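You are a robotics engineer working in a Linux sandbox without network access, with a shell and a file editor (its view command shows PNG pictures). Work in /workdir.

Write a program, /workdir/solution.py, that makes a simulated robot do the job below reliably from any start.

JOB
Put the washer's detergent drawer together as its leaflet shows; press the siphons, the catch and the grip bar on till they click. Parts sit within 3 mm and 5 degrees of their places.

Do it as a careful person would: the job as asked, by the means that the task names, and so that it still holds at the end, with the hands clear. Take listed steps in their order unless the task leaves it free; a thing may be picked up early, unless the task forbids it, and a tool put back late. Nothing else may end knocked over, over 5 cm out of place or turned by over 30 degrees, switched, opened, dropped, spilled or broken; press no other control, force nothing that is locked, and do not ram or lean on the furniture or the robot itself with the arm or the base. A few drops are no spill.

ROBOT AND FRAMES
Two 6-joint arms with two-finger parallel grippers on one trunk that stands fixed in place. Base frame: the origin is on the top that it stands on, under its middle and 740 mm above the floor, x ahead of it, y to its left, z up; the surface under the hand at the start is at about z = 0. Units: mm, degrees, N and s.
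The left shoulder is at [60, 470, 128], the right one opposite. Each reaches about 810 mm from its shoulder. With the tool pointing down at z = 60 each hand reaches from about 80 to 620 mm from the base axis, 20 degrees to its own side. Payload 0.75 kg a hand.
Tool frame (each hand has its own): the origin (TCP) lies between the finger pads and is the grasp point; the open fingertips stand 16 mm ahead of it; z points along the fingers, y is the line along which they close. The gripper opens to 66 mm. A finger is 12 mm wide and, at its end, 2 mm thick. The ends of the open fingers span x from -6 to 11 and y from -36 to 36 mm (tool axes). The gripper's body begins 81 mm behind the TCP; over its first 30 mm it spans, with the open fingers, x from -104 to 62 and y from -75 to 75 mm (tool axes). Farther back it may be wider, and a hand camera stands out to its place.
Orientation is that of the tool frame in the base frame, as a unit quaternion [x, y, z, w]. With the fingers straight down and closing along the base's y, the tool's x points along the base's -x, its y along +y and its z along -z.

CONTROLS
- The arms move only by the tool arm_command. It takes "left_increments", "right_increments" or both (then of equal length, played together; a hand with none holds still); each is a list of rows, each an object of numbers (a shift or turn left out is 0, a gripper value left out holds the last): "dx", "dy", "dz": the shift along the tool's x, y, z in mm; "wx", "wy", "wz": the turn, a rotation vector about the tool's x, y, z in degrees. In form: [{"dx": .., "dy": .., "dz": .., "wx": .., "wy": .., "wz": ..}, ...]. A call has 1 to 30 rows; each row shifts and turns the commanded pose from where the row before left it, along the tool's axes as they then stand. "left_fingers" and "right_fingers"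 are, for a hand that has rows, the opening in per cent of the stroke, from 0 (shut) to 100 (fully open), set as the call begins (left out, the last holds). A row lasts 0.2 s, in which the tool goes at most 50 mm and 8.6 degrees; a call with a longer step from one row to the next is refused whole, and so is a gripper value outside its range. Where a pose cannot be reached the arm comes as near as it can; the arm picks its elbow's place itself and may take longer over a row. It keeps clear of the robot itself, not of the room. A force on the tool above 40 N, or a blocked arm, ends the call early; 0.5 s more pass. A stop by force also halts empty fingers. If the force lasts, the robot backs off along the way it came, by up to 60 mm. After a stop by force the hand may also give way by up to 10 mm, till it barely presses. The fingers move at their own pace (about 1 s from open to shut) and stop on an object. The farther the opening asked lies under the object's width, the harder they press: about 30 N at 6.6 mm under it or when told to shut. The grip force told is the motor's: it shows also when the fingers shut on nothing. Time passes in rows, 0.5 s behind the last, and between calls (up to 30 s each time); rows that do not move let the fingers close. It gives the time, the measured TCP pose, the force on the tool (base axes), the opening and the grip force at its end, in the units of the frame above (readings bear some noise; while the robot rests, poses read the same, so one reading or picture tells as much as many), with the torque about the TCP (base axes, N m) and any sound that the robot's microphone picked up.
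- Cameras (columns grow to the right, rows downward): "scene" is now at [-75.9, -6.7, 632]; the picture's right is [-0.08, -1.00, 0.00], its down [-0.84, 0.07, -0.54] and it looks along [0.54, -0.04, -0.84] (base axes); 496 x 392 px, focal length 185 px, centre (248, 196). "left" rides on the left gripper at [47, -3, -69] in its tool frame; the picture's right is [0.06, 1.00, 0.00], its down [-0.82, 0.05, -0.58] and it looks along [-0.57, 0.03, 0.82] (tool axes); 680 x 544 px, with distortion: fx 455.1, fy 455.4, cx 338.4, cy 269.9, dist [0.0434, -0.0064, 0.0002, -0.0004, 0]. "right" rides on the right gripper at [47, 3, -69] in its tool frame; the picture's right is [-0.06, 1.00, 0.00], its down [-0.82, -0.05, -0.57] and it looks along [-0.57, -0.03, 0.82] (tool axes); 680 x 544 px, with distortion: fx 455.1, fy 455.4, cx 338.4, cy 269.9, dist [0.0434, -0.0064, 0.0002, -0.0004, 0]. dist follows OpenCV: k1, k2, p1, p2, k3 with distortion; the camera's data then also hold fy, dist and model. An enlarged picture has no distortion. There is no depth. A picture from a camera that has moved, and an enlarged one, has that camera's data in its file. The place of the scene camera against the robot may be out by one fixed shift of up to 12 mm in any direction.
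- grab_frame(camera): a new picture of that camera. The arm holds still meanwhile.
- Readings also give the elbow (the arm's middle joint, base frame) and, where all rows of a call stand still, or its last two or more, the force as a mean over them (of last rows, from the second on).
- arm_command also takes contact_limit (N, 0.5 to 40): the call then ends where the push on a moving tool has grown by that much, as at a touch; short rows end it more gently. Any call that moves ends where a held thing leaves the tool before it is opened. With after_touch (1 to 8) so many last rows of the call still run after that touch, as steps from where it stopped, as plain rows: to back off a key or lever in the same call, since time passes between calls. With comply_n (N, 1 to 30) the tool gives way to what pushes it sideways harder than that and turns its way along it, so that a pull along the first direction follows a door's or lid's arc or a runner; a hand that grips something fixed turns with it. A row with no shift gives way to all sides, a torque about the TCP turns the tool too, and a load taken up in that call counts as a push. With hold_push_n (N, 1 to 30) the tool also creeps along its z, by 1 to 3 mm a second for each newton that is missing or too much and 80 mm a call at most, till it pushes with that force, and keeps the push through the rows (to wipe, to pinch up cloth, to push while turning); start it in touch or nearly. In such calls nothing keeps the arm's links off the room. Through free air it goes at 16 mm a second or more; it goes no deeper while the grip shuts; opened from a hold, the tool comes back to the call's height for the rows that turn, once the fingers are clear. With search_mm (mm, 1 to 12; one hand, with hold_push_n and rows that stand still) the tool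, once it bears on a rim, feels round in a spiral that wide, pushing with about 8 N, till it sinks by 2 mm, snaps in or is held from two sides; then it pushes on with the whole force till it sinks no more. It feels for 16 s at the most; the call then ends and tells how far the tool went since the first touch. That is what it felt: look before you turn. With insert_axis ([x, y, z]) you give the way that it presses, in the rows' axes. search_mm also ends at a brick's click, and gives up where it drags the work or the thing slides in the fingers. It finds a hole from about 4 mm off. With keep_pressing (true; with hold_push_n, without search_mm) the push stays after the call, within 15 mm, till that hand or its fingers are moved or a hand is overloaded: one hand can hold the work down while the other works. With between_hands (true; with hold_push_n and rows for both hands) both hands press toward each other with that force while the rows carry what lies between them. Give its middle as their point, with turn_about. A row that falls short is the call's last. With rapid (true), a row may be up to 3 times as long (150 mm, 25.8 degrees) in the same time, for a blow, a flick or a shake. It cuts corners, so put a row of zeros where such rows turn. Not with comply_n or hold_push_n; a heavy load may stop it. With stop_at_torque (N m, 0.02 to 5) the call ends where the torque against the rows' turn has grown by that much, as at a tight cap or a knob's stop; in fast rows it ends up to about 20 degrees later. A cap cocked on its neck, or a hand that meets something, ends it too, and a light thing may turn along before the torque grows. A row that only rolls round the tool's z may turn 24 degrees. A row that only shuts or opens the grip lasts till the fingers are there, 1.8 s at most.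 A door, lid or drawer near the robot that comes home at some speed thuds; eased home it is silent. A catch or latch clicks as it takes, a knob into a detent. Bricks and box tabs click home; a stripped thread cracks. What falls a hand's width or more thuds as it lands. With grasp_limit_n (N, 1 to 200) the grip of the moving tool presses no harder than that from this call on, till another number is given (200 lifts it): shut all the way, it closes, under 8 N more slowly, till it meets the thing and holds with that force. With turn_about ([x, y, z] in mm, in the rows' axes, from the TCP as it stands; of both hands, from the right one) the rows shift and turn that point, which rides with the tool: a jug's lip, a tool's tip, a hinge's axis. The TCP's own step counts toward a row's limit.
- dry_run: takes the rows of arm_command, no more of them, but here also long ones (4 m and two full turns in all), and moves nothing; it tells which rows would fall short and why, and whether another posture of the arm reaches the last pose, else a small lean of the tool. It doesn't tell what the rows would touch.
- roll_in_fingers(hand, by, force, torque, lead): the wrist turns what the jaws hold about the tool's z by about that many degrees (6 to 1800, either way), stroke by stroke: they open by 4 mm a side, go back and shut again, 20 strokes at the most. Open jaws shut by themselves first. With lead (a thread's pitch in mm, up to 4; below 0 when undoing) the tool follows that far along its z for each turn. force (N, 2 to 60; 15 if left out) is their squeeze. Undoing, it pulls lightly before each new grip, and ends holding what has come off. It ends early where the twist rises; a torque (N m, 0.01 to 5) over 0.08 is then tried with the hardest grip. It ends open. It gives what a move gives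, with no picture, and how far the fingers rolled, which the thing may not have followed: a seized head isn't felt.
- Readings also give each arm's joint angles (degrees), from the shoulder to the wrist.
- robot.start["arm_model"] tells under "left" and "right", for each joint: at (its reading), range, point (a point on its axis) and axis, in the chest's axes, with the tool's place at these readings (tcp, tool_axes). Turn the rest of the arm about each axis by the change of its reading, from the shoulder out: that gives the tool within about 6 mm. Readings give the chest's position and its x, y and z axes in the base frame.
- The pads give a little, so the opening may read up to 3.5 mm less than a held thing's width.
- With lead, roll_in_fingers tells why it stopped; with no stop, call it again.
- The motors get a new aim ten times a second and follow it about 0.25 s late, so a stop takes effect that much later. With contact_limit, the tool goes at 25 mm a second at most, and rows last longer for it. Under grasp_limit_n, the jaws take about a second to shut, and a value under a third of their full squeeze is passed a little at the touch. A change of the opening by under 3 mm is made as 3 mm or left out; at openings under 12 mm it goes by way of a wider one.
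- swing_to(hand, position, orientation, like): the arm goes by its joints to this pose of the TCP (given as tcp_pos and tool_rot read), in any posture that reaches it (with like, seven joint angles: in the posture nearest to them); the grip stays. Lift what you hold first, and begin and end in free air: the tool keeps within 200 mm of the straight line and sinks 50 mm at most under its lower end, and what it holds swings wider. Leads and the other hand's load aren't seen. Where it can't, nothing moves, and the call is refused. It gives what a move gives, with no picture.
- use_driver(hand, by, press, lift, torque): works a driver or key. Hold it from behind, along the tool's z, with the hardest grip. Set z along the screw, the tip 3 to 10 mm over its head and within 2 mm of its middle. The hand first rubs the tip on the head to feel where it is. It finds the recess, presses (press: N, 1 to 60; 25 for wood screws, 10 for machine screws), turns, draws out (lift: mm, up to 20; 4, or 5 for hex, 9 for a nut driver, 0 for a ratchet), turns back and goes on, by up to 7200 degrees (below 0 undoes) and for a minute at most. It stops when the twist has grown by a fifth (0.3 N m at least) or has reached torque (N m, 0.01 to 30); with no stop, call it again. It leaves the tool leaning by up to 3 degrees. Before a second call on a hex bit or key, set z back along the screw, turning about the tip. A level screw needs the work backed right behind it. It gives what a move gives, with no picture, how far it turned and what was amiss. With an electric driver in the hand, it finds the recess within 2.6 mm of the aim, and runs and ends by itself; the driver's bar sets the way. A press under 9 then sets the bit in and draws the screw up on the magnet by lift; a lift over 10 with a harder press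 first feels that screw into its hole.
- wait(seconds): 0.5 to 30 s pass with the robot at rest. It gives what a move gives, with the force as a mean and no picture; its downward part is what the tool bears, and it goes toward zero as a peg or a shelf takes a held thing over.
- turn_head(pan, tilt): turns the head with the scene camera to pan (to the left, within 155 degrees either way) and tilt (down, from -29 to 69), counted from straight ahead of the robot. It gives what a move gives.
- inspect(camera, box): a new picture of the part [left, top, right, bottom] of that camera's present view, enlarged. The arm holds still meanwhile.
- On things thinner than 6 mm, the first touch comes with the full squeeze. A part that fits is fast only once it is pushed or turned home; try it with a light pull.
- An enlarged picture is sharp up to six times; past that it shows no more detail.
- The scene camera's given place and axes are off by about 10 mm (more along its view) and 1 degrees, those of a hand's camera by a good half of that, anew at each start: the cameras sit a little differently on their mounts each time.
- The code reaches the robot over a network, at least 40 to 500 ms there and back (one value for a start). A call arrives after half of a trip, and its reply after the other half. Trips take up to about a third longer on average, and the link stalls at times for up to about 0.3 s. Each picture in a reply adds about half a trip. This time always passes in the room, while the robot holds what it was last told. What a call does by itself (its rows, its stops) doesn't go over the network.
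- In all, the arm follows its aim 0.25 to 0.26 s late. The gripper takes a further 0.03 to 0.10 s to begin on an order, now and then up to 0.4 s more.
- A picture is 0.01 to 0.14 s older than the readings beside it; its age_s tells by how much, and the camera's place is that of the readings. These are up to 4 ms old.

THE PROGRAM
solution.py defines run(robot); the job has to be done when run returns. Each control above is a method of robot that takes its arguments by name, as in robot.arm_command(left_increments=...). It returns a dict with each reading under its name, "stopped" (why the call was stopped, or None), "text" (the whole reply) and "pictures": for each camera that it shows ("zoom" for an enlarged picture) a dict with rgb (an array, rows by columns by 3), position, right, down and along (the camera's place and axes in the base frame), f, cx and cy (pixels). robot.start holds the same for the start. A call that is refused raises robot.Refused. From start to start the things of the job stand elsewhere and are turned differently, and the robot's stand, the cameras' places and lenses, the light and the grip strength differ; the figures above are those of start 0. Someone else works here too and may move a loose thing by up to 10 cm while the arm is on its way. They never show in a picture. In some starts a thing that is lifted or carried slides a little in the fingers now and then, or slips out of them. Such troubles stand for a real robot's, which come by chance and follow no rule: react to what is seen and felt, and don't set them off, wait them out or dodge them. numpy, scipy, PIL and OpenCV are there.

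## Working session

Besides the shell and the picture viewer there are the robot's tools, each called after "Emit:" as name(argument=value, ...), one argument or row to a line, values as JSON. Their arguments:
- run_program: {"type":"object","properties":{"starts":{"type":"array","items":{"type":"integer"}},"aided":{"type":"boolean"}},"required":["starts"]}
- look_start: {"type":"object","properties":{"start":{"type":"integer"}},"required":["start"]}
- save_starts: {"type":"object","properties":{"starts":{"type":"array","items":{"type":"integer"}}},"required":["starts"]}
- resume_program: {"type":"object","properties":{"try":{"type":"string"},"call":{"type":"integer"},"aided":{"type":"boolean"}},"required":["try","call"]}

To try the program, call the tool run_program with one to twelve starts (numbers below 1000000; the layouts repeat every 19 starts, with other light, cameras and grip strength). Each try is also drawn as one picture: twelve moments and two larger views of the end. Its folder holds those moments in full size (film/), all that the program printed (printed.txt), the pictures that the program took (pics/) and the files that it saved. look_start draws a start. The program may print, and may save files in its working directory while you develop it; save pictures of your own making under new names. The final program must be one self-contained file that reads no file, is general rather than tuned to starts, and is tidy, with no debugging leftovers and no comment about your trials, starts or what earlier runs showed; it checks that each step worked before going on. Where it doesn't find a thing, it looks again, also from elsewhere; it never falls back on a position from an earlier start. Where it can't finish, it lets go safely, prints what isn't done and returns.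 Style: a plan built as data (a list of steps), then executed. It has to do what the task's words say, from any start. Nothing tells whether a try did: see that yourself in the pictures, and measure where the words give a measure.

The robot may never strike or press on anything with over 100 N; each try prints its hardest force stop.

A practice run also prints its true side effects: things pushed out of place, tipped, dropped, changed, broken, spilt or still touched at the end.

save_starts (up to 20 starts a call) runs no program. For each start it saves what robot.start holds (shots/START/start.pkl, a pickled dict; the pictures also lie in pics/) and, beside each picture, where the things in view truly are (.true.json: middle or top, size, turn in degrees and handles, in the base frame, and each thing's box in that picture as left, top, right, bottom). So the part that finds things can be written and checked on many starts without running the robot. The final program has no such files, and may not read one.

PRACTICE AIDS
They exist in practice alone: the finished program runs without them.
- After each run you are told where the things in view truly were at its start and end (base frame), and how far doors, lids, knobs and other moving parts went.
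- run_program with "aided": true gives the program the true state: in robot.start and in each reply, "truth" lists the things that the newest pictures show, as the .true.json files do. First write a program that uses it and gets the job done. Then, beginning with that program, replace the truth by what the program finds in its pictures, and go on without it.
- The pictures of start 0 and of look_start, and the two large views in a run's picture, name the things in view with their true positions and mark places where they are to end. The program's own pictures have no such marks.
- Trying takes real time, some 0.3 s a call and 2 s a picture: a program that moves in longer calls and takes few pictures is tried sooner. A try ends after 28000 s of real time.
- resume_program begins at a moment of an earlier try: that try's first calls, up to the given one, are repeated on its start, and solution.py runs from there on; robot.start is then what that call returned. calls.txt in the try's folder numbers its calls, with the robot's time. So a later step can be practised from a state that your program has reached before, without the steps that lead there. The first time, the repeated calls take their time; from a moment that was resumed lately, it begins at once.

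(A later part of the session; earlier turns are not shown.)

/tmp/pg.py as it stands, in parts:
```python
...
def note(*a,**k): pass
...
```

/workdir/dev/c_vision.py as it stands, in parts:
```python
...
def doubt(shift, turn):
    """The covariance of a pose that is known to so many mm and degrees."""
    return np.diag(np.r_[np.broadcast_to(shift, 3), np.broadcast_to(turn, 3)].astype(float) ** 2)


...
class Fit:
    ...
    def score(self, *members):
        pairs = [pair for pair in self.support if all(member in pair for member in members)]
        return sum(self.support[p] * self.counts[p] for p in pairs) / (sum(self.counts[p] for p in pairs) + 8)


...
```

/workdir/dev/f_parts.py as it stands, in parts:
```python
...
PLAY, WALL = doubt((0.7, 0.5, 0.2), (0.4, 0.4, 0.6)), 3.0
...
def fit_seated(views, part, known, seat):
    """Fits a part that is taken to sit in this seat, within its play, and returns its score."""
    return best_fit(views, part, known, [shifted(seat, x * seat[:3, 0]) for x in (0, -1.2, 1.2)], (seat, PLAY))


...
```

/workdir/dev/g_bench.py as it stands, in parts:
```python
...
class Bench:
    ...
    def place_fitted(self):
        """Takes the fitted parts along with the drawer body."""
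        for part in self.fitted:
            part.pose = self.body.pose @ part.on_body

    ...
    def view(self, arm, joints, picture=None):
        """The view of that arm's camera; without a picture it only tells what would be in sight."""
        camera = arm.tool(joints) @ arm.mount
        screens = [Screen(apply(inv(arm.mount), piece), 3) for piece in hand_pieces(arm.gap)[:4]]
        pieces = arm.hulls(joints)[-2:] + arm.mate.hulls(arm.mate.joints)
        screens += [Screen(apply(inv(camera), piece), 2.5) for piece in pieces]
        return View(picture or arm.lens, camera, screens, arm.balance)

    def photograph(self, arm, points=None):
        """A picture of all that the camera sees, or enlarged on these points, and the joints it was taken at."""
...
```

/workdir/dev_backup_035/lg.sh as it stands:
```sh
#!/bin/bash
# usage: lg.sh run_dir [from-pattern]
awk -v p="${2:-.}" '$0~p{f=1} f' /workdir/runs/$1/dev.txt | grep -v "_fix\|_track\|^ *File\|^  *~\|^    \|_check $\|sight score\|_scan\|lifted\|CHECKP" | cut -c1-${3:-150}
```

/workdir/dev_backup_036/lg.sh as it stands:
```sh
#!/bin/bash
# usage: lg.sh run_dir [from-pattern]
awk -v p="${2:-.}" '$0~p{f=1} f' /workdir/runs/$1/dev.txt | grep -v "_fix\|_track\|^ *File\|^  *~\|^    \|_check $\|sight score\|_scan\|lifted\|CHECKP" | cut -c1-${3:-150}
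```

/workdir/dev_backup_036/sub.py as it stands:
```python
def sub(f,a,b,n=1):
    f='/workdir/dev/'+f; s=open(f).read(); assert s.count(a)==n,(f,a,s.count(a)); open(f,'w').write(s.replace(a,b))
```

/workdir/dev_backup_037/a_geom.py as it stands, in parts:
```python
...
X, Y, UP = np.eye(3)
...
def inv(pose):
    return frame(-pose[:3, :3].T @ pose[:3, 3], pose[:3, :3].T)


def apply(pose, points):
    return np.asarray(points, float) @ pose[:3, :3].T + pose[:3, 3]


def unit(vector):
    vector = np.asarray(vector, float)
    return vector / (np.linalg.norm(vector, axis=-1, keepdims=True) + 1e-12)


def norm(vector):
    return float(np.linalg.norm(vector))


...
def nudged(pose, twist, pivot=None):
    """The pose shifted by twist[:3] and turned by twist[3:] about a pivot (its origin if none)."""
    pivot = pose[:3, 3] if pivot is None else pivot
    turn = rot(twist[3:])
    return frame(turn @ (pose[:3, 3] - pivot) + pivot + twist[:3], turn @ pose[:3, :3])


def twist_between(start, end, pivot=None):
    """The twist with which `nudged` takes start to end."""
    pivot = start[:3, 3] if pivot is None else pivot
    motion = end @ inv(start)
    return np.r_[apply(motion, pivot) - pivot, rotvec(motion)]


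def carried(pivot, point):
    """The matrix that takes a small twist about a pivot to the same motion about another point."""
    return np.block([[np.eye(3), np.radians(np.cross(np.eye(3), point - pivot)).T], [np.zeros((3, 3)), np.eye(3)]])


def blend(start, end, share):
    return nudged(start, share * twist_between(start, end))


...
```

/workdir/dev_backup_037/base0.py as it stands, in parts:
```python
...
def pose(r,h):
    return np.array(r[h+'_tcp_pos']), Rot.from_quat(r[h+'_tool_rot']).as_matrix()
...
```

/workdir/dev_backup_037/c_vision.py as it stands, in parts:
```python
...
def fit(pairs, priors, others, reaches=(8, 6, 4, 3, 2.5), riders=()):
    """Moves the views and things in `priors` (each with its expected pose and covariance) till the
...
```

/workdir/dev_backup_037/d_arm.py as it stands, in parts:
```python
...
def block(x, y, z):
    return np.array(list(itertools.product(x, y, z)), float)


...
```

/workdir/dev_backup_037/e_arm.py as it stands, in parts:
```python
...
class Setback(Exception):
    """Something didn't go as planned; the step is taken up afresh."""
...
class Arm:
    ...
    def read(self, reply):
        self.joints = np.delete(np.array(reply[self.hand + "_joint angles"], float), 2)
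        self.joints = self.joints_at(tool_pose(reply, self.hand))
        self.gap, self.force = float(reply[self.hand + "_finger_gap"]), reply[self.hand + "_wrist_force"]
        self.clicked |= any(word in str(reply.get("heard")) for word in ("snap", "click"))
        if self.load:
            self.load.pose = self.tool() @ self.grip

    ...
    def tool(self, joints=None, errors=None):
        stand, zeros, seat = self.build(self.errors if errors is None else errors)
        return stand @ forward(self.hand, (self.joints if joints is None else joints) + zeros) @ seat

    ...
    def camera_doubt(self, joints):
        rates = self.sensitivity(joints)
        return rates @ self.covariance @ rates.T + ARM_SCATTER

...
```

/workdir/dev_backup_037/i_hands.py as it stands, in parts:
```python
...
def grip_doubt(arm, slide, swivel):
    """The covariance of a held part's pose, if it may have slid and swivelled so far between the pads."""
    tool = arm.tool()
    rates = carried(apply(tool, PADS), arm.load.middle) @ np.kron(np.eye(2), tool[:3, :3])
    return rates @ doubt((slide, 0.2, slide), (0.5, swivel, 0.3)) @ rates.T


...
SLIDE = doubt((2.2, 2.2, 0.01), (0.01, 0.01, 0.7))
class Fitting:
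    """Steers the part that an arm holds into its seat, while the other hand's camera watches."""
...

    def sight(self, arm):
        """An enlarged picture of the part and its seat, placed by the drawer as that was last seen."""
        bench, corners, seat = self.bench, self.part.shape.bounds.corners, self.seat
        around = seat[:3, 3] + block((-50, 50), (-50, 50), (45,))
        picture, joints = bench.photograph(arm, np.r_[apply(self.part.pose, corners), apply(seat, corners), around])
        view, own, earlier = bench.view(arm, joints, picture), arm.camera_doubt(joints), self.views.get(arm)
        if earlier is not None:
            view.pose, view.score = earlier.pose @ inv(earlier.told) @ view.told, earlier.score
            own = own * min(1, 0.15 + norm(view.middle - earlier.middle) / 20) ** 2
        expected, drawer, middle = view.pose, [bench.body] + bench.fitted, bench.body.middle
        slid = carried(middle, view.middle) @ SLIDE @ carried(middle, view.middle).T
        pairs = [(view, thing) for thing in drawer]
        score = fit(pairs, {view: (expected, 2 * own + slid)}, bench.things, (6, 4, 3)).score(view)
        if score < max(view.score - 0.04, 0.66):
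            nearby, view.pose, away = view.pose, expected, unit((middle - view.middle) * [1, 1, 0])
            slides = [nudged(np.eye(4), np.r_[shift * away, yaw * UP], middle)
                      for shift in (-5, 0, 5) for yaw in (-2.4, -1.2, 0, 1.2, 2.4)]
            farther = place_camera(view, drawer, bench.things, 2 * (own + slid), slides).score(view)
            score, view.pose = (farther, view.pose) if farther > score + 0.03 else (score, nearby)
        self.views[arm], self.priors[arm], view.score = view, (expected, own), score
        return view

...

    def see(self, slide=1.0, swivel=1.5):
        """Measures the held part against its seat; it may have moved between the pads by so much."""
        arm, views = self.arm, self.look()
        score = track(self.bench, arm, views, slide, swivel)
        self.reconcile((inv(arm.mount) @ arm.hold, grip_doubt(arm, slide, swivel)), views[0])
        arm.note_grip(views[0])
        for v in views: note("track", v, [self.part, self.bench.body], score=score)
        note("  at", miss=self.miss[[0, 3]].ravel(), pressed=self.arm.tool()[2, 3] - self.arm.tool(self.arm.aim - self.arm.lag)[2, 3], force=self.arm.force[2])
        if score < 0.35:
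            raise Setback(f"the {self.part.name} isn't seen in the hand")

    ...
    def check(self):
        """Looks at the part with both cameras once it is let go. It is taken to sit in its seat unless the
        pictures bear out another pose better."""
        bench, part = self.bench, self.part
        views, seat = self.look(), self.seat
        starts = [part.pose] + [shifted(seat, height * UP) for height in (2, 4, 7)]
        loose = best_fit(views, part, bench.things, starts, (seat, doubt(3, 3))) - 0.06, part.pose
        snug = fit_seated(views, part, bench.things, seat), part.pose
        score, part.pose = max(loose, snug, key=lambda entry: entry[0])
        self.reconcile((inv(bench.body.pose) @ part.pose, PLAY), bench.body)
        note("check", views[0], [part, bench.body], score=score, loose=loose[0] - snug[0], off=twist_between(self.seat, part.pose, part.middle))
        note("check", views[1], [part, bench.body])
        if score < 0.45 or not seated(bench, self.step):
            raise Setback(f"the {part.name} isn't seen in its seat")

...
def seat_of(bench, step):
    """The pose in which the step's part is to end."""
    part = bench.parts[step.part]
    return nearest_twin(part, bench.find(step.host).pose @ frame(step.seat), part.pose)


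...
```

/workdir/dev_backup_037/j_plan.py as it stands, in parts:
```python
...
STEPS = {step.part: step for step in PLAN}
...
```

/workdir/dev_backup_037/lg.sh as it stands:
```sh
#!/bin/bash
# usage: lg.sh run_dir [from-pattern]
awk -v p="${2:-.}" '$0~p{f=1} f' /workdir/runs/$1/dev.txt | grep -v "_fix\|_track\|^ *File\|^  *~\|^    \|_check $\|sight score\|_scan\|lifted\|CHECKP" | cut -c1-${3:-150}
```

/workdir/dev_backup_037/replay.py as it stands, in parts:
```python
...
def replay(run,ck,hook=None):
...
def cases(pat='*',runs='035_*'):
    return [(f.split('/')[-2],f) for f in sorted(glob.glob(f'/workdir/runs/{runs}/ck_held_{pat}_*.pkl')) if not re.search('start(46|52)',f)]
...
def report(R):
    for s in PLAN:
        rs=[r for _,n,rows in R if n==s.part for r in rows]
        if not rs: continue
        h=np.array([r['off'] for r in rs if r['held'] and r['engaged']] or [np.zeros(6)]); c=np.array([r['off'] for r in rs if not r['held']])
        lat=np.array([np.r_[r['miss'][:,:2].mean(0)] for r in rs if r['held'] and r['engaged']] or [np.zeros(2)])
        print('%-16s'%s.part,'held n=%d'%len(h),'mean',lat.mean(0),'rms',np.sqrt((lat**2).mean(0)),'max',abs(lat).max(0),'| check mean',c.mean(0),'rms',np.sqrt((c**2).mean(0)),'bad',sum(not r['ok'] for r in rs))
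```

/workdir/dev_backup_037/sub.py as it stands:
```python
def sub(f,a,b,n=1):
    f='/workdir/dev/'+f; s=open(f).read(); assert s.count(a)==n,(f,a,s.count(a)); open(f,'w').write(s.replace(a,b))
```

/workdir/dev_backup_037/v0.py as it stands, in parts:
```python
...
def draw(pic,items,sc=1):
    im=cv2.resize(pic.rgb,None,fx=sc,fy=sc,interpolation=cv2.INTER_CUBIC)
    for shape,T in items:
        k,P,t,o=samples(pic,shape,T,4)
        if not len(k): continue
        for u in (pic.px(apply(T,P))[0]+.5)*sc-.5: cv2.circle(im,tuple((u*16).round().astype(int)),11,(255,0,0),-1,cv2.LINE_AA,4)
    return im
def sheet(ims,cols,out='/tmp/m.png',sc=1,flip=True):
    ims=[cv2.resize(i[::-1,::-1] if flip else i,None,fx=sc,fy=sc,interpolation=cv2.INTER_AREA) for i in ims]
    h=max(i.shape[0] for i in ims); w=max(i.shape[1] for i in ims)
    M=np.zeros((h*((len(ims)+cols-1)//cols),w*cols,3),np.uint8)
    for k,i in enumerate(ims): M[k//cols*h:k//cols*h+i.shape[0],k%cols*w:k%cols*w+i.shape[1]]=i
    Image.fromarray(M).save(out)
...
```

```bash
cd /workdir; cat > /tmp/x.py <<'E'
import pickle,numpy as np
np.set_printoptions(precision=1,suppress=True,linewidth=200)
R=pickle.load(open('/tmp/R3.pkl','rb'))
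for run,n,rows in R:
    if n=='bleach cup':
        print(run,' '.join('%d:%.0f(%.1f %.1f)'%(r['call'],r['height'],*r['miss'][:,:2].mean(0)) for r in rows))
E
python3 /tmp/x.py
```

```text
036_start57 252:59(0.6 1.6) 256:54(-0.7 -0.7) 259:45(2.0 4.4) 262:19(-0.2 7.8) 265:12(1.1 10.7) 268:8(0.1 5.4) 271:1(4.8 8.9) 274:-4(6.7 11.3) 277:-7(5.9 10.6) 284:-0(-1.2 -0.8)
036_start58 258:64(1.5 0.6) 262:52(-0.0 -0.6) 265:45(0.5 1.4) 268:18(-1.1 -1.5) 271:11(1.2 0.2) 274:8(0.3 -0.4) 277:0(0.5 0.6) 284:0(0.2 0.2)
036_start59 299:65(-0.8 1.2) 303:52(0.1 0.7) 306:45(0.7 0.9) 309:18(0.1 -0.6) 312:13(-0.7 -0.1) 315:9(0.9 -0.5) 318:2(-0.4 -0.3) 321:0(-1.0 -0.5) 328:-0(-1.1 -0.6)
036_start60 266:63(1.2 0.1) 270:52(0.6 -0.9) 273:47(-0.6 1.7) 276:41(1.1 1.1) 279:19(-0.5 -1.4) 282:13(0.7 1.1) 285:10(-0.8 -0.3) 288:5(1.0 0.6) 291:3(-0.8 -0.8) 294:1(-0.8 -0.8) 301:0(-0.7 -0.8)
036_start61 309:65(0.4 1.0) 313:52(-0.3 0.1) 316:46(1.3 0.4) 319:43(-0.5 -1.3) 322:19(-0.9 -1.5) 325:12(1.9 2.2) 328:9(-1.0 -1.0) 331:2(-0.6 -0.9) 334:0(-0.9 -0.9) 341:0(-0.8 -0.8)
036_start62 300:62(-0.9 0.2) 304:55(0.8 -1.3) 307:49(-0.4 1.7) 310:45(0.2 1.7) 313:19(-0.4 -1.9) 316:11(0.2 1.1) 319:7(-0.1 0.6) 322:3(-1.0 -0.9) 325:0(-0.8 -0.8) 332:-0(-0.5 0.4)
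036_start63 248:63(2.3 1.2) 252:49(1.6 -0.6) 255:51(-2.7 0.5) 258:50(0.1 2.1) 261:51(0.0 -0.6) 264:51(-1.2 -1.4) 267:50(-1.5 -2.5) 270:64(-2.9 -2.9) 274:53(-0.4 -0.3) 277:45(-0.2 1.0) 280:20(-0.2 -3.6) 283:9(0.3 0.7) 286:4(-1.3 -1.1) 289:0(-0.6 -0.5) 296:-0(-0.8 -0.4)
036_start64 250:64(-0.3 3.4) 254:52(-0.6 0.3) 257:49(0.8 1.6) 260:43(-0.2 -0.0) 263:21(-0.2 -1.4) 266:14(-0.5 -0.6) 269:8(1.6 0.4) 272:3(-0.4 -0.1) 275:-0(-0.8 0.3) 282:0(-1.0 -0.2)
036_start65 250:62(1.3 0.6) 254:49(0.3 0.1) 257:48(-1.1 0.9) 260:48(-0.6 0.7) 263:48(0.8 1.6) 266:49(-0.5 -1.1) 269:60(-1.1 -0.9) 273:53(-0.2 -0.1) 276:48(-0.2 1.1) 279:47(-1.1 -0.2) 282:43(0.5 1.0) 285:19(-0.0 -2.1) 288:13(0.2 1.2) 291:9(-0.5 0.3) 294:2(-0.8 -0.5) 297:0(-0.9 -0.4) 304:0(-0.9 -0.7)
036_start66 277:61(-0.1 1.1) 281:46(0.0 0.4) 284:49(-0.4 0.0) 287:49(0.4 1.8) 290:56(-1.3 -3.2) 293:53(0.1 1.5) 296:53(-0.2 -1.9) 299:63(-0.4 -2.2) 303:53(0.7 -0.1) 306:44(-0.5 0.7) 309:19(-0.1 -1.1) 312:12(0.3 0.6) 315:11(-0.9 0.2) 318:7(1.0 -0.8) 321:1(-0.8 -0.1) 328:-0(0.0 0.6)
036_start67 303:57(-0.1 1.0) 307:52(-0.4 0.6) 310:50(0.6 0.3) 313:50(0.8 -0.4) 316:50(-0.3 -0.8) 319:47(0.1 1.1) 322:47(-0.8 -1.3) 325:43(0.5 0.8) 328:19(-0.5 -0.0) 331:12(0.1 1.0) 334:12(-1.2 -3.0) 337:8(0.1 0.7) 340:2(-0.7 -1.0) 343:0(-1.2 -0.9) 350:-0(-0.6 -0.4)
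036_start68 259:59(0.7 0.6) 263:52(1.0 -0.5) 266:46(-0.6 1.2) 269:43(-0.3 0.6) 272:17(0.2 -0.6) 275:10(0.7 0.8) 278:7(-0.7 0.3) 281:2(-0.8 -0.6) 284:-0(-0.8 -0.6) 291:-0(-0.9 -0.9)
```

```bash
cd /workdir; dev/lg.sh 036_start57 "STEP bleach cup" 170 | head -50; cat > /tmp/x.py <<'E'
exec(open('/workdir/dev/replay.py').read())
run='036_start57'; ck=glob.glob(f'/workdir/runs/{run}/ck_held_bleach_cup*')[0]
ims=[]
def hook(F,row):
    print(row['call'],row['miss'][:,:2].mean(0),row['off'],[v.score for v in F.views.values()])
    if len(ims)<12:
        for v in F.views.values(): ims.append(draw(v,[F.part,F.bench.body],1,F.bench.things))
replay(run,ck,hook)
sheet(ims[:8],4,sc=.56)
E
python3 /tmp/x.py
```

```text
[232 511s] STEP bleach cup
[235 518s] v113_locate score=0.86 moved=[-48.8 -28.9 0.24 0.76 -0.40 179.3] at=[11.5 -257.9 38.4]
[237 524s] v115_locate score=0.88 moved=[0.55 -0.08 0.21 -0.22 0.03 0.15] at=[-37.3 -286.8 38.6]
[237 524s] plan part=bleach cup hand=right final=True leans=(30.05 30.00) width=3 joints=[58.6 32.7 77.4 -27.4 55.1 -102.7]
[240 536s] v117_pregrasp score=0.53 all=0.73 colour=0.60 n=348 moved=[0.99 -0.35 0.05 0.05 -0.11 0.04] arm=[-0.38 0.55 0.54]
[244 545s] gripped gap=2.20 width=3 miss=[-1.04 -0.18 0.52 0.17 0.01 0.11] after=[-0.87 -0.00 0.63 0.17 -0.11 0.10]
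[253 571s] tracked moved=[0.34 0.08 -0.09 -0.19 -2.03 -0.67]
[253 571s]   at miss=[0.38 1.84 -58.4 1.00 1.27 -57.3] pressed=6.99 force=2.30
[257 576s] widetrack score=0.58 before=0.59 moved=[0.52 -0.13 -1.03 -0.52 -0.21 -0.66]
[257 576s] tracked moved=[0.47 -0.15 -1.03 -0.74 0.38 -0.75]
[257 576s]   at miss=[-0.40 -1.79 -53.8 -0.46 -1.74 -53.7] pressed=11.11 force=4.00
[260 583s] tracked moved=[0.63 0.40 -0.89 -0.37 -0.12 -0.70]
[260 583s]   at miss=[1.68 1.63 -44.4 1.70 1.61 -45.2] pressed=5.82 force=0.60
[263 589s] tracked moved=[0.17 -0.17 0.28 -0.04 0.08 -0.65]
[263 589s]   at miss=[-0.08 -0.49 -19.4 -0.11 -0.46 -18.9] pressed=10.49 force=3.80
[266 596s] tracked moved=[0.62 0.44 -1.03 -0.29 -0.06 -0.70]
[266 596s]   at miss=[0.98 1.93 -11.5 1.04 1.87 -12.2] pressed=6.69 force=0.90
[269 603s] tracked moved=[0.50 0.11 -0.18 0.02 -0.11 -0.45]
[269 603s]   at miss=[-1.09 -1.78 -10.3 -1.21 -1.68 -9.7] pressed=7.97 force=4.60
[272 610s] tracked moved=[0.08 -0.05 -0.09 -0.02 0.24 -0.56]
[272 610s]   at miss=[-0.66 -0.12 -5.6 -0.69 -0.09 -5.6] pressed=7.17 force=1.40
[275 613s] tracked moved=[0.24 -0.04 0.01 0.01 0.11 -0.68]
[275 613s]   at miss=[-0.16 -0.40 -1.68 -0.04 -0.51 -1.82] pressed=9.88 force=2.80
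[278 616s] tracked moved=[0.25 -0.13 -0.07 -0.27 0.46 -0.53]
[278 616s]   at miss=[-1.03 -0.81 0.28 -1.04 -0.80 0.16] pressed=10.47 force=11.40
[285 627s] v136_check score=0.79 loose=-0.06 off=[1.19 0.82 -0.13 -0.07 0.02 0.09]
[285 627s] STEP softener siphon
[288 636s] v139_locate score=0.75 moved=[-1.23 -0.54 1.73 0.01 -0.37 -0.31] at=[38.7 -345.5 20.8]
[291 644s] v141_locate score=0.79 moved=[0.42 0.60 -0.50 -0.00 0.13 0.11] at=[37.5 -346.0 22.6]
[291 644s] plan part=softener siphon hand=right final=True leans=(40.38 40.04) width=16 joints=[50.8 38.3 69.7 28.2 34.0 -35.0]
[296 661s] v143_pregrasp score=0.86 all=0.85 colour=0.91 n=135 moved=[-0.04 0.27 0.73 0.20 0.12 -0.02] arm=[1.28 -0.19 -0.22]
[302 672s] gripped gap=14.60 width=16 miss=[-1.02 -0.18 0.85 -0.20 0.89 0.17] after=[-0.69 -0.06 -0.31 -0.09 0.78 0.22]
[310 691s] tracked moved=[0.12 0.54 -0.41 -0.00 0.08 0.03]
[310 691s]   at miss=[-0.36 -2.67 -48.3 -0.36 -2.67 -48.3] pressed=8.03 force=0.90
[314 696s] tracked moved=[0.13 0.43 -0.21 0.15 -0.07 -0.01]
[314 696s]   at miss=[-0.30 -0.87 -33.2 -0.30 -0.87 -33.4] pressed=11.48 force=2.30
[317 703s] tracked moved=[-0.69 -2.12 1.31 -0.27 -0.45 -0.15]
[317 703s]   at miss=[-0.14 0.08 -24.9 -0.14 0.08 -24.7] pressed=6.57 force=1.40
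[319 710s] push n=9 force=(0.20 2.40 7.90) at=[33.9 64.7 50.1] gap=14.60
[320 712s] push n=16 force=(1.20 3.00 14.70) at=[33.6 64.8 49.8] gap=14.60
[321 713s] SOUND heard: snap
[321 713s] push n=22 force=(5.10 10.20 18.00) at=[33.2 64.5 48.8] gap=14.60
[329 725s] v150_check score=0.84 loose=-0.06 off=[0.12 0.02 -0.06 0.09 -0.37 -0.00]
[329 725s] STEP bleach siphon
[332 732s] v153_locate score=0.72 moved=[-1.48 2.68 1.00 8.0 1.76 2.23] at=[142.0 -381.1 18.4]
[335 739s] v155_locate score=0.74 moved=[-0.30 -0.23 3.22 -8.2 -1.55 -2.26] at=[140.5 -378.5 19.4]
[335 739s] plan part=bleach siphon hand=right final=True leans=(50.51 29.95) width=16 joints=[43.4 33.3 74.9 29.0 51.3 125.7]
[339 749s] v157_pregrasp score=0.74 all=0.79 colour=0.94 n=103 moved=[-0.69 1.33 -1.26 -0.02 -0.00 -0.01] arm=[1.17 -1.95 0.04]
[343 758s] gripped gap=14.60 width=16 miss=[-0.95 0.38 -0.01 -0.01 0.16 -0.23] after=[-0.87 0.47 0.20 -0.08 0.07 -0.20]
[352 782s] tracked moved=[-0.22 0.85 1.01 2.37 0.78 0.25]
252 [0.63 1.62] [-3.22 -1.07 57.92 -0.34 -1.68 -0.55] [0.7271516664119034, 0.8085587860866965]
256 [-0.71 -0.74] [ 0.4   0.4  53.95  0.23 -0.21  0.24] [0.805185567140957, 0.8251918752915414]
259 [1.97 4.45] [-1.23 -3.81 44.96 -0.5   0.55  0.26] [0.7750112319010193, 0.836411178251542]
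262 [-0.15  7.8 ] [ 0.05 -8.05 19.12  0.29 -0.13  0.12] [0.6885112173393302, 0.8387864720173672]
265 [ 1.09 10.66] [ -0.83 -10.23  12.14  -0.59   0.34   0.04] [0.6749118830200486, 0.8581217567785246]
268 [0.06 5.4 ] [-1.26 -5.81  6.19  0.65 -1.91  0.06] [0.6895583047846773, 0.8469675823386676]
271 [4.85 8.9 ] [-4.07 -8.97  0.81  0.13  1.43  0.08] [0.6949070535965478, 0.840714883304106]
274 [ 6.73 11.29] [ -6.81 -11.03  -3.9   -0.5   -0.07  -0.24] [0.7396287919940813, 0.8208091930542832]
277 [ 5.92 10.62] [ -5.97 -10.85  -7.31   0.54  -0.19   0.16] [0.7451852555926307, 0.819169307847598]
284 [-1.15 -0.78] [ 1.18  0.78 -0.1  -0.    0.06  0.1 ] [0.6640013994765535, 0.8532735495833155]
```

View /tmp/m.png

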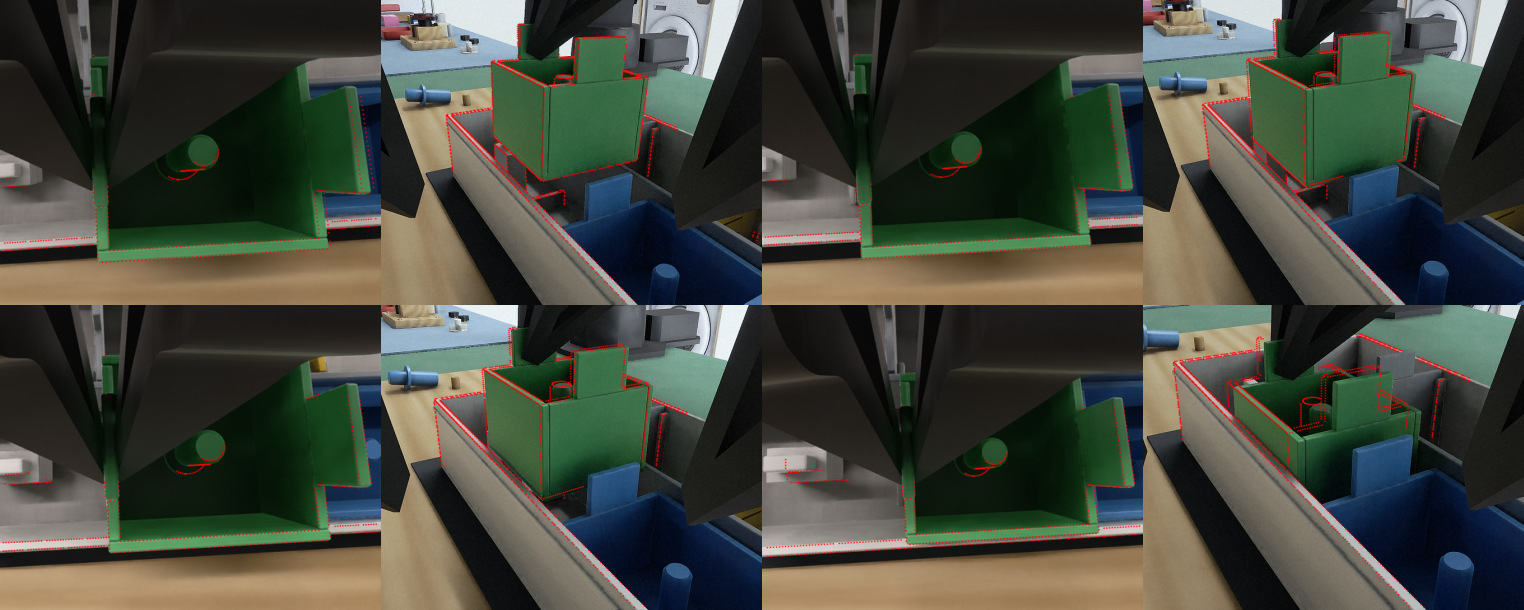

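```bash
cd /workdir; cat > /tmp/x.py <<'E'
exec(open('/workdir/dev/replay.py').read())
run='036_start57'; ck=glob.glob(f'/workdir/runs/{run}/ck_held_bleach_cup*')[0]
_pc=place_camera
def place_camera(view,*a):
    e=view.pose; r=_pc(view,*a); print('   wide',r.score(view),twist_between(e,view.pose,np.array([35,-12,60.]))); return r
_sight=Fitting.sight
def sight(s,arm):
    v=_sight(s,arm); print('  sight',arm.hand,'%.2f'%v.score,twist_between(v.told,v.pose,s.part.middle)); return v
Fitting.sight=sight
_rec=Fitting.reconcile
def rec(s,*a):
    vs=list(s.views.values())
    r=fit([(v,s.part) for v in vs],{s.part:(s.part.pose,doubt(.001,.001))},s.bench.things,(3,))
    print('  part scores',[round(r.score(v),2) for v in vs],r.counts.values())
    _rec(s,*a)
    for v in vs: print('  after',twist_between(v.told,v.pose,s.part.middle))
    print('  body',s.bench.body.pose[:2,3])
Fitting.reconcile=rec
def hook(F,row): print(row['call'],row['miss'][:,:2].mean(0))
replay(run,ck,hook)
E
python3 /tmp/x.py | head -70
```

```text
   wide 0.7271516664119034 [-0.13 -0.22 -2.33  0.03  0.1   0.05]
  sight right 0.73 [-0.04 -0.25 -2.33  0.03  0.1   0.05]
   wide 0.8136144624683003 [-0.1   0.65 -0.28  0.12 -0.14 -0.06]
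  sight left 0.81 [-0.22  0.54 -0.29  0.12 -0.14 -0.06]
  part scores [0.6, 0.77] dict_values([259, 292])
  after [-0.09 -0.26 -1.69  0.06  0.03  0.02]
  after [-0.21  0.43 -0.48  0.05 -0.07 -0.04]
  body [ 1.11 -0.95]
252 [0.63 1.62]
   wide 0.8053990544671309 [ 0.25 -1.21  0.93 -0.06 -0.01 -0.13]
  sight right 0.81 [ 0.15 -1.43 -0.76 -0.    0.03 -0.1 ]
  sight left 0.83 [-0.17  0.57 -0.45  0.06 -0.07 -0.04]
  part scores [0.83, 0.45] dict_values([255, 296])
  after [ 0.11 -1.43 -0.77  0.03  0.05 -0.06]
  after [-0.16  0.57 -0.42  0.04 -0.08 -0.04]
  body [ 1.08 -1.28]
256 [-0.72 -0.75]
   wide 0.7770938026620908 [-0.61 -1.25  1.12 -0.07  0.01  0.32]
  sight right 0.78 [-0.48 -2.63  0.36 -0.04  0.06  0.25]
  sight left 0.84 [-0.34  0.27 -0.59  0.07 -0.09 -0.08]
  part scores [0.73, 0.41] dict_values([251, 276])
  after [-0.26 -1.79 -0.4  -0.1   0.03  0.21]
  after [-0.19  0.65 -0.53  0.06 -0.09 -0.06]
  body [ 1.17 -0.74]
259 [1.93 4.43]
   wide 0.6851507859744517 [-0.08 -6.67 -0.44  0.01 -0.09 -0.22]
  sight right 0.69 [-0.38 -8.51 -0.84 -0.09 -0.06 -0.  ]
  sight left 0.84 [ 0.07  0.9  -0.45  0.06 -0.1  -0.06]
  part scores [0.83, 0.3] dict_values([214, 242])
  after [-0.53 -7.17 -0.9  -0.21  0.04 -0.  ]
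  after [-0.12  0.88 -0.47  0.06 -0.08 -0.06]
  body [ 1.01 -0.62]
262 [-0.15  7.66]
  sight right 0.67 [-0.4  -7.27 -1.01 -0.25  0.03 -0.07]
  sight left 0.86 [-0.08  0.91 -0.52  0.06 -0.1  -0.03]
  part scores [0.81, 0.33] dict_values([199, 237])
  after [-0.48 -7.11 -0.74 -0.18  0.04 -0.06]
  after [-0.08  0.88 -0.48  0.06 -0.08 -0.05]
  body [ 1.01 -0.72]
265 [ 1.03 10.09]
   wide 0.783176715282522 [ 0.06 -7.59 -0.16 -0.01  0.   -0.02]
  sight right 0.78 [ -0.43 -14.7   -0.91  -0.19   0.04  -0.08]
  sight left 0.85 [-0.08  0.99 -0.3   0.05 -0.1  -0.06]
  part scores [0.75, 0.27] dict_values([196, 221])
  after [-0.43 -7.89 -0.64 -0.2   0.02 -0.07]
  after [-0.09  1.13 -0.34  0.04 -0.06 -0.06]
  body [ 1.06 -0.47]
268 [-1.12  7.48]
   wide 0.7291222352691024 [ 0.38  0.45 -0.14 -0.02 -0.01 -0.01]
  sight right 0.74 [-0.1  -8.21 -0.6  -0.22  0.   -0.08]
  sight left 0.83 [-0.33  1.09 -0.37  0.05 -0.12 -0.07]
  part scores [0.78, 0.28] dict_values([151, 186])
  after [ 0.03 -8.07 -0.68 -0.21 -0.   -0.09]
  after [-0.17  1.15 -0.25  0.04 -0.06 -0.07]
  body [ 1.17 -0.56]
271 [-0.54  9.13]
  sight right 0.73 [ 0.04 -8.74 -0.72 -0.24  0.01 -0.14]
  sight left 0.83 [-0.21  0.99 -0.35  0.06 -0.11 -0.08]
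  part scores [0.81, 0.13] dict_values([181, 150])
  after [ 0.05 -8.25 -0.69 -0.22  0.01 -0.1 ]
  after [-0.16  1.19 -0.26  0.04 -0.06 -0.07]
  body [ 1.2  -0.36]
274 [0.47 8.86]
  sight right 0.76 [-0.01 -8.68 -0.66 -0.24  0.02 -0.16]
  sight left 0.83 [-0.2   1.18 -0.3   0.05 -0.13 -0.09]
  part scores [0.79, 0.1] dict_values([143, 139])
  after [ 0.02 -8.33 -0.68 -0.23  0.02 -0.11]
  after [-0.13  1.2  -0.19  0.04 -0.07 -0.06]
  body [ 1.22 -0.33]
277 [-0.45  8.51]
```

```bash
cd /workdir; cat > dev/rep2.py <<'E'
# replay with per-view scores. usage: python3 dev/rep2.py parts runs out
exec(open('/workdir/dev/replay.py').read())
def hook(F,row):
    b=F.bench; vs=[F.views[F.arm],F.views[F.arm.mate]]; p=F.part.pose
    ts=[F.part,b.body]+b.fitted
    r=fit(list(itertools.product(vs,ts)),{F.part:(p,doubt(1e-4,1e-4))},b.things,(2.5,)); F.part.pose=p
    row['parts']=[r.score(v,F.part) for v in vs]; row['bodies']=[r.score(v,b.body) for v in vs]; row['n']=[r.counts.get((v,F.part),0) for v in vs]
    row['total']=r.score(); row['arm']=twist_between(vs[0].told,vs[0].pose,F.part.middle)[:3]
def _one(c):
    try: return (c[0],)+replay(*c,hook)+(c[1],)
    except Exception: print(c,traceback.format_exc()); return c[0],'',[],c[1]
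import multiprocessing as mp
cs=[c for r in sys.argv[2].split(',') for c in cases(sys.argv[1],r)]
with mp.Pool(2) as p: R=p.map(_one,cs,1)
pickle.dump(R,open(sys.argv[3],'wb')); report([r[:3] for r in R])
E
cat > dev/rep2s.py <<'E'
import pickle,numpy as np,sys
np.set_printoptions(precision=2,suppress=True,linewidth=200)
R=pickle.load(open(sys.argv[1],'rb'))
for n in dict.fromkeys(r[1] for r in R):
    rs=[(r[0],x) for r in R if r[1]==n for x in r[2] if x['held']]
    if not rs: continue
    a=np.array([x['parts']+x['bodies']+[x['total']] for _,x in rs])
    print('%-16s n=%d'%(n,len(a)),'mean',a.mean(0),'p2',np.percentile(a,2,axis=0),'arm',np.percentile([np.linalg.norm(x['arm']) for _,x in rs],[50,90,100]))
    if len(sys.argv)>2: print('      ',' '.join('%s/%d:%.2f,%.2f(%d)'%(r[-2:],x['call'],*x['parts'],x['n'][1]) for r,x in sorted(rs,key=lambda e:e[1]['parts'][1])[:8]))
E
(time python3 dev/rep2.py '*' '036_*' /tmp/A.pkl) 2>&1 | tail -16; python3 dev/rep2s.py /tmp/A.pkl v
```

```text
long divider     held n=41 mean [ 0.2  -0.21] rms [1.31 0.55] max [4.19 1.33] | check mean [ 0.37  0.12 -0.1   0.02 -0.39 -0.01] rms [0.49 0.34 0.12 0.05 0.41 0.06] bad 0
liquid flap      held n=34 mean [-0.37  0.17] rms [0.79 0.61] max [1.6  1.39] | check mean [ 0.67 -0.43 -0.   -0.14 -0.04 -0.15] rms [0.94 0.58 0.29 0.4  0.32 0.25] bad 0
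short divider    held n=35 mean [-0.37 -0.02] rms [0.7 0.5] max [1.58 0.96] | check mean [ 0.75 -0.16 -0.17  0.02 -0.08 -0.19] rms [0.85 0.46 0.22 0.43 0.14 0.32] bad 0
softener cup     held n=26 mean [-0.23 -0.09] rms [0.89 0.62] max [2.   1.12] | check mean [ 0.38  0.47 -0.04  0.08  0.09  0.05] rms [0.79 0.55 0.08 0.09 0.12 0.16] bad 0
bleach cup       held n=32 mean [0.22 0.82] rms [1.96 3.36] max [ 6.73 11.29] | check mean [ 0.74  0.34 -0.1   0.06  0.1   0.01] rms [0.85 0.6  0.11 0.09 0.14 0.13] bad 0
softener siphon  held n=11 mean [0.17 0.17] rms [0.37 0.52] max [0.6  1.44] | check mean [ 0.13 -0.06 -0.12 -0.02 -0.18 -0.  ] rms [0.21 0.13 0.15 0.14 0.37 0.  ] bad 0
bleach siphon    held n=10 mean [0.13 0.27] rms [0.23 0.47] max [0.44 0.86] | check mean [ 0.05 -0.01 -0.06 -0.07 -0.08  0.  ] rms [0.07 0.07 0.08 0.17 0.15 0.  ] bad 0
release catch    held n=14 mean [-0.19  0.27] rms [0.68 0.35] max [1.7  0.79] | check mean [ 0.01  0.03  0.6  -0.   -0.3   0.14] rms [0.07 0.06 0.61 0.17 0.36 0.41] bad 0
front panel      held n=31 mean [0.11 0.01] rms [0.37 0.31] max [0.61 0.53] | check mean [-0.2   0.11  0.14  0.05  0.09  0.12] rms [0.41 0.3  0.17 0.09 0.1  0.17] bad 0
grip bar         held n=9 mean [ 0.05 -0.07] rms [0.29 0.45] max [0.53 0.85] | check mean [ 0.1   0.03 -0.12 -0.9   0.27  0.13] rms [0.19 0.25 0.22 1.01 0.29 0.28] bad 0

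real	6m59.359s
user	12m52.968s
sys	0m7.596s
bleach cup       n=129 mean [0.8  0.74 0.8  0.78 0.79] p2 [0.42 0.44 0.6  0.62 0.71] arm [ 0.74  1.25 10.51]
       57/262:0.83,0.30(239) 57/265:0.81,0.33(233) 57/256:0.83,0.43(296) 57/274:0.34,0.44(134) 57/259:0.84,0.44(268) 57/268:0.47,0.58(190) 57/277:0.34,0.59(103) 67/328:0.82,0.61(312)
bleach siphon    n=45 mean [0.76 0.81 0.72 0.77 0.75] p2 [0.66 0.76 0.4  0.62 0.66] arm [0.61 1.08 1.23]
       62/428:0.75,0.74(109) 68/371:0.77,0.76(114) 68/368:0.76,0.77(115) 64/377:0.84,0.77(130) 60/403:0.74,0.78(113) 64/384:0.77,0.78(123) 59/429:0.74,0.78(118) 62/432:0.76,0.78(114)
front panel      n=105 mean [0.83 0.82 0.58 0.81 0.78] p2 [0.72 0.75 0.27 0.77 0.71] arm [0.55 0.96 1.36]
       64/502:0.81,0.73(232) 64/505:0.81,0.74(229) 63/490:0.89,0.75(209) 64/499:0.79,0.75(245) 64/492:0.82,0.75(235) 64/511:0.79,0.76(193) 64/508:0.83,0.77(228) 64/496:0.81,0.78(237)
grip bar         n=52 mean [0.81 0.77 0.58 0.78 0.79] p2 [0.51 0.62 0.36 0.72 0.73] arm [0.67 1.28 1.48]
       57/508:0.86,0.62(111) 63/536:0.86,0.62(114) 60/549:0.75,0.67(117) 64/549:0.88,0.70(123) 65/555:0.80,0.70(125) 60/552:0.78,0.71(116) 57/493:0.86,0.71(114) 63/533:0.87,0.71(114)
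liquid flap      n=90 mean [0.64 0.77 0.54 0.76 0.74] p2 [0.31 0.57 0.27 0.6  0.49] arm [0.55 1.22 2.09]
       68/127:0.75,0.54(50) 58/128:0.75,0.56(57) 59/150:0.74,0.57(45) 68/124:0.81,0.59(69) 57/124:0.58,0.62(54) 62/137:0.45,0.62(47) 59/147:0.80,0.64(75) 63/121:0.82,0.66(91)
long divider     n=105 mean [0.63 0.79 0.68 0.81 0.78] p2 [0.49 0.67 0.31 0.71 0.66] arm [0.54 0.93 1.58]
       67/102:0.70,0.65(299) 58/77:0.70,0.66(251) 64/81:0.66,0.66(296) 60/74:0.81,0.68(313) 68/78:0.57,0.69(246) 61/88:0.57,0.70(254) 67/86:0.62,0.70(304) 57/76:0.73,0.70(270)
release catch    n=49 mean [0.77 0.58 0.86 0.81 0.77] p2 [0.51 0.3  0.78 0.64 0.68] arm [0.6  0.88 1.09]
       64/458:0.80,0.11(47) 59/512:0.85,0.31(51) 64/455:0.44,0.34(50) 59/515:0.67,0.36(55) 62/484:0.84,0.37(52) 60/451:0.68,0.38(71) 66/442:0.88,0.39(24) 66/449:0.84,0.39(24)
short divider    n=86 mean [0.68 0.82 0.65 0.71 0.71] p2 [0.51 0.67 0.49 0.55 0.56] arm [0.68 2.03 2.62]
       66/165:0.73,0.62(73) 63/166:0.72,0.66(63) 61/216:0.68,0.68(82) 58/173:0.82,0.70(65) 64/166:0.64,0.71(70) 68/172:0.77,0.71(73) 65/165:0.67,0.71(64) 67/205:0.75,0.73(69)
softener cup     n=127 mean [0.78 0.8  0.8  0.75 0.78] p2 [0.39 0.64 0.03 0.65 0.65] arm [0.8  1.65 3.61]
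       66/213:0.82,0.63(319) 66/229:0.82,0.63(332) 66/226:0.83,0.64(317) 66/201:0.81,0.64(329) 66/204:0.81,0.65(319) 66/210:0.81,0.65(317) 66/232:0.82,0.65(344) 66/216:0.82,0.65(320)
softener siphon  n=45 mean [0.77 0.84 0.83 0.82 0.79] p2 [0.58 0.77 0.64 0.73 0.72] arm [0.48 1.34 1.67]
       60/351:0.88,0.76(136) 67/384:0.57,0.77(132) 64/336:0.78,0.77(127) 64/339:0.79,0.78(127) 64/332:0.79,0.79(130) 60/361:0.83,0.81(116) 60/358:0.80,0.81(127) 68/314:0.85,0.81(139)
```

```bash
cd /workdir; cat > /tmp/e.py <<'E'
exec(open('/workdir/dev/sub.py').read())
s=open('/workdir/dev/i_hands.py').read()
a=s.index('    def sight(self, arm):'); b=s.index('    def see(self')
new='''    def sight(self, arm, slide, slides):
        """An enlarged picture of the part and its seat, placed by the drawer. That may have slid by so much
        since it was last seen, or by one of these motions."""
        bench, corners, seat = self.bench, self.part.shape.bounds.corners, self.seat
        around = seat[:3, 3] + block((-50, 50), (-50, 50), (45,))
        picture, joints = bench.photograph(arm, np.r_[apply(self.part.pose, corners), apply(seat, corners), around])
        view, own, earlier = bench.view(arm, joints, picture), arm.camera_doubt(joints), self.views.get(arm)
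        if earlier is not None:
            change = min(1, 0.15 + norm(view.middle - earlier.middle) / 20) ** 2
            view.pose = blend(earlier.pose @ inv(earlier.told) @ view.told, view.told, change / 2)
            view.score, own = earlier.score, own * change
        expected, drawer, lever = view.pose, [bench.body] + bench.fitted, carried(bench.body.middle, view.middle)
        covariance = 2 * own + lever @ slide @ lever.T
        score = fit([(view, thing) for thing in drawer], {view: (expected, covariance)}, bench.things, (6, 4, 3)).score()
        if score < max(view.score - 0.04, 0.66):
            nearby, view.pose = view.pose, expected
            farther = place_camera(view, drawer, bench.things, 2 * covariance - 2 * own, slides).score()
            score, view.pose = (farther, view.pose) if farther > score + 0.03 else (score, nearby)
        self.views[arm], self.priors[view], view.score = view, (expected, own), score
        return view

    def look(self):
        """Takes a picture with each hand, and finds in them the drawer and what the part goes on."""
        bench, body, host, mate = self.bench, self.bench.body, self.host, self.arm.mate
        away = unit((body.middle - mate.tool()[:3, 3]) * [1, 1, 0])
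        watcher = self.sight(mate, SLIDE, [nudged(np.eye(4), np.r_[shift * away, yaw * UP], body.middle)
                                           for shift in (-5, 0, 5) for yaw in (-2.4, -1.2, 0, 1.2, 2.4)])
        body.score = watcher.score
        if body.score < 0.45:
            note("badsight", watcher, [body])
            raise Setback("the drawer body isn't where it was")
        self.reconcile([watcher], {}, {}, (2.5,))
        views = [self.sight(self.arm, SLIDE / 8, [np.eye(4)]), watcher]
        note("sight", score=[v.score for v in views])
        if host is not body and fit_seated(views, host, bench.things, seat_of(bench, STEPS[host.name])) > 0.45:
            host.on_body = inv(body.pose) @ host.pose
        bench.place_fitted()
        return views

    def reconcile(self, views, priors, riders, reaches=(4, 3, 2.5)):
        """Fits the cameras, the drawer, which may have slid, and further things to the pictures at once."""
        bench, body, host = self.bench, self.bench.body, self.host
        things = {body: (body.pose, SLIDE), **{part: (part.on_body, doubt(0.4, 0.3)) for part in bench.fitted}, **priors}
        fit(list(itertools.product(views, things)), {**{view: self.priors[view] for view in views}, **things},
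            bench.things, reaches, {**dict.fromkeys(bench.fitted, body), **riders})
        if host is not body and priors:
            host.on_body = inv(body.pose) @ host.pose
        bench.place_fitted()

'''
open('/workdir/dev/i_hands.py','w').write(s[:a]+new+s[b:])
sub('i_hands.py','''        self.reconcile((inv(arm.mount) @ arm.hold, grip_doubt(arm, slide, swivel)), views[0])
''','''        self.reconcile(views, {self.part: (inv(arm.mount) @ arm.hold, grip_doubt(arm, slide, swivel))}, {self.part: views[0]})
''')
sub('i_hands.py','''        self.reconcile((inv(bench.body.pose) @ part.pose, PLAY), bench.body)
''','''        self.reconcile(views, {part: (inv(bench.body.pose) @ part.pose, PLAY)}, {part: bench.body})
''')
E
cp dev/i_hands.py /tmp/i_hands_old.py; python3 /tmp/e.py; (time python3 dev/rep2.py '*' '036_*' /tmp/B.pkl) 2>&1 | tail -16; python3 dev/rep2s.py /tmp/B.pkl v
```

```text
long divider     held n=41 mean [ 0.2  -0.19] rms [1.17 0.47] max [3.31 0.92] | check mean [ 0.37  0.12 -0.1   0.02 -0.4  -0.01] rms [0.5  0.34 0.12 0.05 0.43 0.06] bad 0
liquid flap      held n=34 mean [-0.36  0.  ] rms [0.8  1.09] max [1.59 4.13] | check mean [ 0.63 -0.19 -0.16 -0.16 -0.01 -0.14] rms [0.9  0.82 0.51 0.4  0.33 0.24] bad 0
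short divider    held n=35 mean [-0.4  -0.09] rms [0.74 0.49] max [2.04 1.  ] | check mean [ 0.77 -0.22 -0.12  0.05 -0.05 -0.22] rms [0.86 0.48 0.19 0.43 0.14 0.35] bad 0
softener cup     held n=28 mean [-0.2 -0. ] rms [0.82 0.59] max [2.06 0.96] | check mean [ 0.38  0.46 -0.06  0.08  0.1   0.05] rms [0.79 0.55 0.08 0.08 0.13 0.15] bad 0
bleach cup       held n=31 mean [-0.38 -0.36] rms [0.81 0.64] max [1.62 1.16] | check mean [ 0.74  0.36 -0.09  0.05  0.1   0.  ] rms [0.85 0.61 0.11 0.09 0.14 0.13] bad 0
softener siphon  held n=11 mean [0.16 0.17] rms [0.37 0.53] max [0.58 1.46] | check mean [ 0.1  -0.04 -0.1  -0.   -0.15 -0.  ] rms [0.12 0.07 0.12 0.13 0.35 0.  ] bad 0
bleach siphon    held n=10 mean [0.08 0.26] rms [0.27 0.43] max [0.44 0.64] | check mean [ 0.06 -0.02 -0.06 -0.08 -0.1   0.  ] rms [0.08 0.08 0.09 0.18 0.18 0.  ] bad 0
release catch    held n=14 mean [0.11 0.28] rms [0.59 0.37] max [1.7  0.78] | check mean [ 0.01  0.05  0.63  0.01 -0.25  0.14] rms [0.07 0.07 0.63 0.15 0.32 0.4 ] bad 0
front panel      held n=31 mean [0.12 0.04] rms [0.39 0.31] max [0.67 0.6 ] | check mean [-0.2   0.11  0.12  0.05  0.1   0.12] rms [0.4  0.3  0.14 0.09 0.11 0.17] bad 0
grip bar         held n=9 mean [ 0.04 -0.11] rms [0.3  0.49] max [0.6  0.88] | check mean [ 0.06  0.05 -0.13 -0.86  0.26  0.12] rms [0.16 0.22 0.21 0.95 0.27 0.3 ] bad 0

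real	6m15.810s
user	11m19.645s
sys	0m15.676s
bleach cup       n=129 mean [0.82 0.76 0.8  0.78 0.79] p2 [0.62 0.65 0.59 0.62 0.73] arm [0.68 1.02 2.16]
       67/328:0.83,0.60(314) 65/269:0.83,0.64(305) 65/260:0.84,0.64(273) 62/325:0.80,0.65(236) 65/276:0.83,0.65(303) 65/273:0.84,0.66(294) 59/299:0.86,0.66(287) 65/266:0.83,0.66(301)
bleach siphon    n=45 mean [0.76 0.81 0.72 0.77 0.75] p2 [0.65 0.76 0.4  0.63 0.65] arm [0.63 1.07 1.27]
       62/428:0.75,0.74(109) 68/368:0.76,0.76(115) 68/371:0.77,0.76(114) 64/377:0.84,0.77(130) 60/403:0.73,0.78(113) 59/429:0.74,0.78(117) 62/432:0.76,0.78(114) 61/415:0.68,0.79(138)
front panel      n=105 mean [0.83 0.82 0.57 0.81 0.78] p2 [0.72 0.75 0.28 0.77 0.72] arm [0.57 1.06 1.29]
       64/502:0.81,0.73(232) 64/499:0.79,0.75(245) 63/490:0.89,0.75(209) 64/505:0.81,0.75(230) 64/492:0.82,0.75(235) 64/508:0.83,0.77(228) 64/511:0.79,0.77(193) 64/496:0.81,0.78(237)
grip bar         n=52 mean [0.81 0.77 0.58 0.78 0.79] p2 [0.51 0.62 0.35 0.72 0.73] arm [0.65 1.09 1.55]
       57/508:0.86,0.62(113) 63/536:0.85,0.62(114) 60/549:0.74,0.68(117) 57/493:0.85,0.68(114) 57/499:0.87,0.70(113) 64/549:0.88,0.70(123) 65/555:0.79,0.71(125) 57/502:0.87,0.71(114)
liquid flap      n=90 mean [0.65 0.77 0.54 0.76 0.74] p2 [0.33 0.57 0.2  0.58 0.49] arm [0.64 1.14 1.84]
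       68/127:0.74,0.53(51) 66/117:0.80,0.56(60) 59/150:0.74,0.57(44) 68/124:0.81,0.58(72) 57/124:0.58,0.61(54) 62/125:0.68,0.62(158) 59/147:0.80,0.63(74) 62/137:0.45,0.63(48)
long divider     n=105 mean [0.63 0.79 0.68 0.81 0.78] p2 [0.49 0.68 0.35 0.71 0.67] arm [0.58 0.94 1.31]
       67/102:0.65,0.66(296) 60/74:0.81,0.68(312) 68/78:0.57,0.68(246) 61/88:0.60,0.69(185) 67/86:0.62,0.70(305) 64/81:0.72,0.70(265) 63/81:0.61,0.70(200) 58/77:0.55,0.71(194)
release catch    n=49 mean [0.77 0.58 0.86 0.81 0.77] p2 [0.47 0.32 0.78 0.64 0.67] arm [0.56 0.81 1.1 ]
       64/458:0.47,0.18(40) 59/512:0.84,0.33(51) 64/455:0.47,0.33(52) 62/484:0.85,0.35(51) 59/515:0.67,0.37(55) 60/451:0.68,0.37(71) 66/442:0.88,0.39(24) 66/449:0.88,0.39(24)
short divider    n=86 mean [0.68 0.82 0.66 0.71 0.71] p2 [0.5  0.65 0.5  0.54 0.53] arm [0.63 1.16 3.02]
       58/176:0.66,0.57(46) 66/165:0.68,0.62(74) 61/216:0.68,0.66(82) 63/166:0.72,0.67(63) 64/166:0.65,0.71(71) 58/173:0.76,0.71(69) 68/172:0.78,0.71(73) 67/205:0.75,0.72(68)
softener cup     n=127 mean [0.76 0.8  0.8  0.75 0.78] p2 [0.47 0.64 0.   0.65 0.65] arm [0.78 1.67 3.56]
       66/226:0.83,0.63(318) 66/229:0.82,0.63(334) 66/213:0.82,0.64(318) 66/201:0.81,0.64(326) 66/222:0.83,0.64(309) 66/204:0.81,0.64(320) 66/210:0.82,0.64(318) 66/232:0.83,0.65(343)
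softener siphon  n=45 mean [0.77 0.84 0.83 0.82 0.79] p2 [0.58 0.77 0.63 0.73 0.72] arm [0.53 1.42 1.72]
       60/351:0.88,0.76(136) 67/384:0.57,0.77(132) 64/336:0.78,0.77(127) 64/339:0.80,0.77(127) 64/332:0.78,0.79(130) 60/361:0.83,0.81(116) 60/358:0.80,0.81(127) 67/390:0.70,0.81(125)
```

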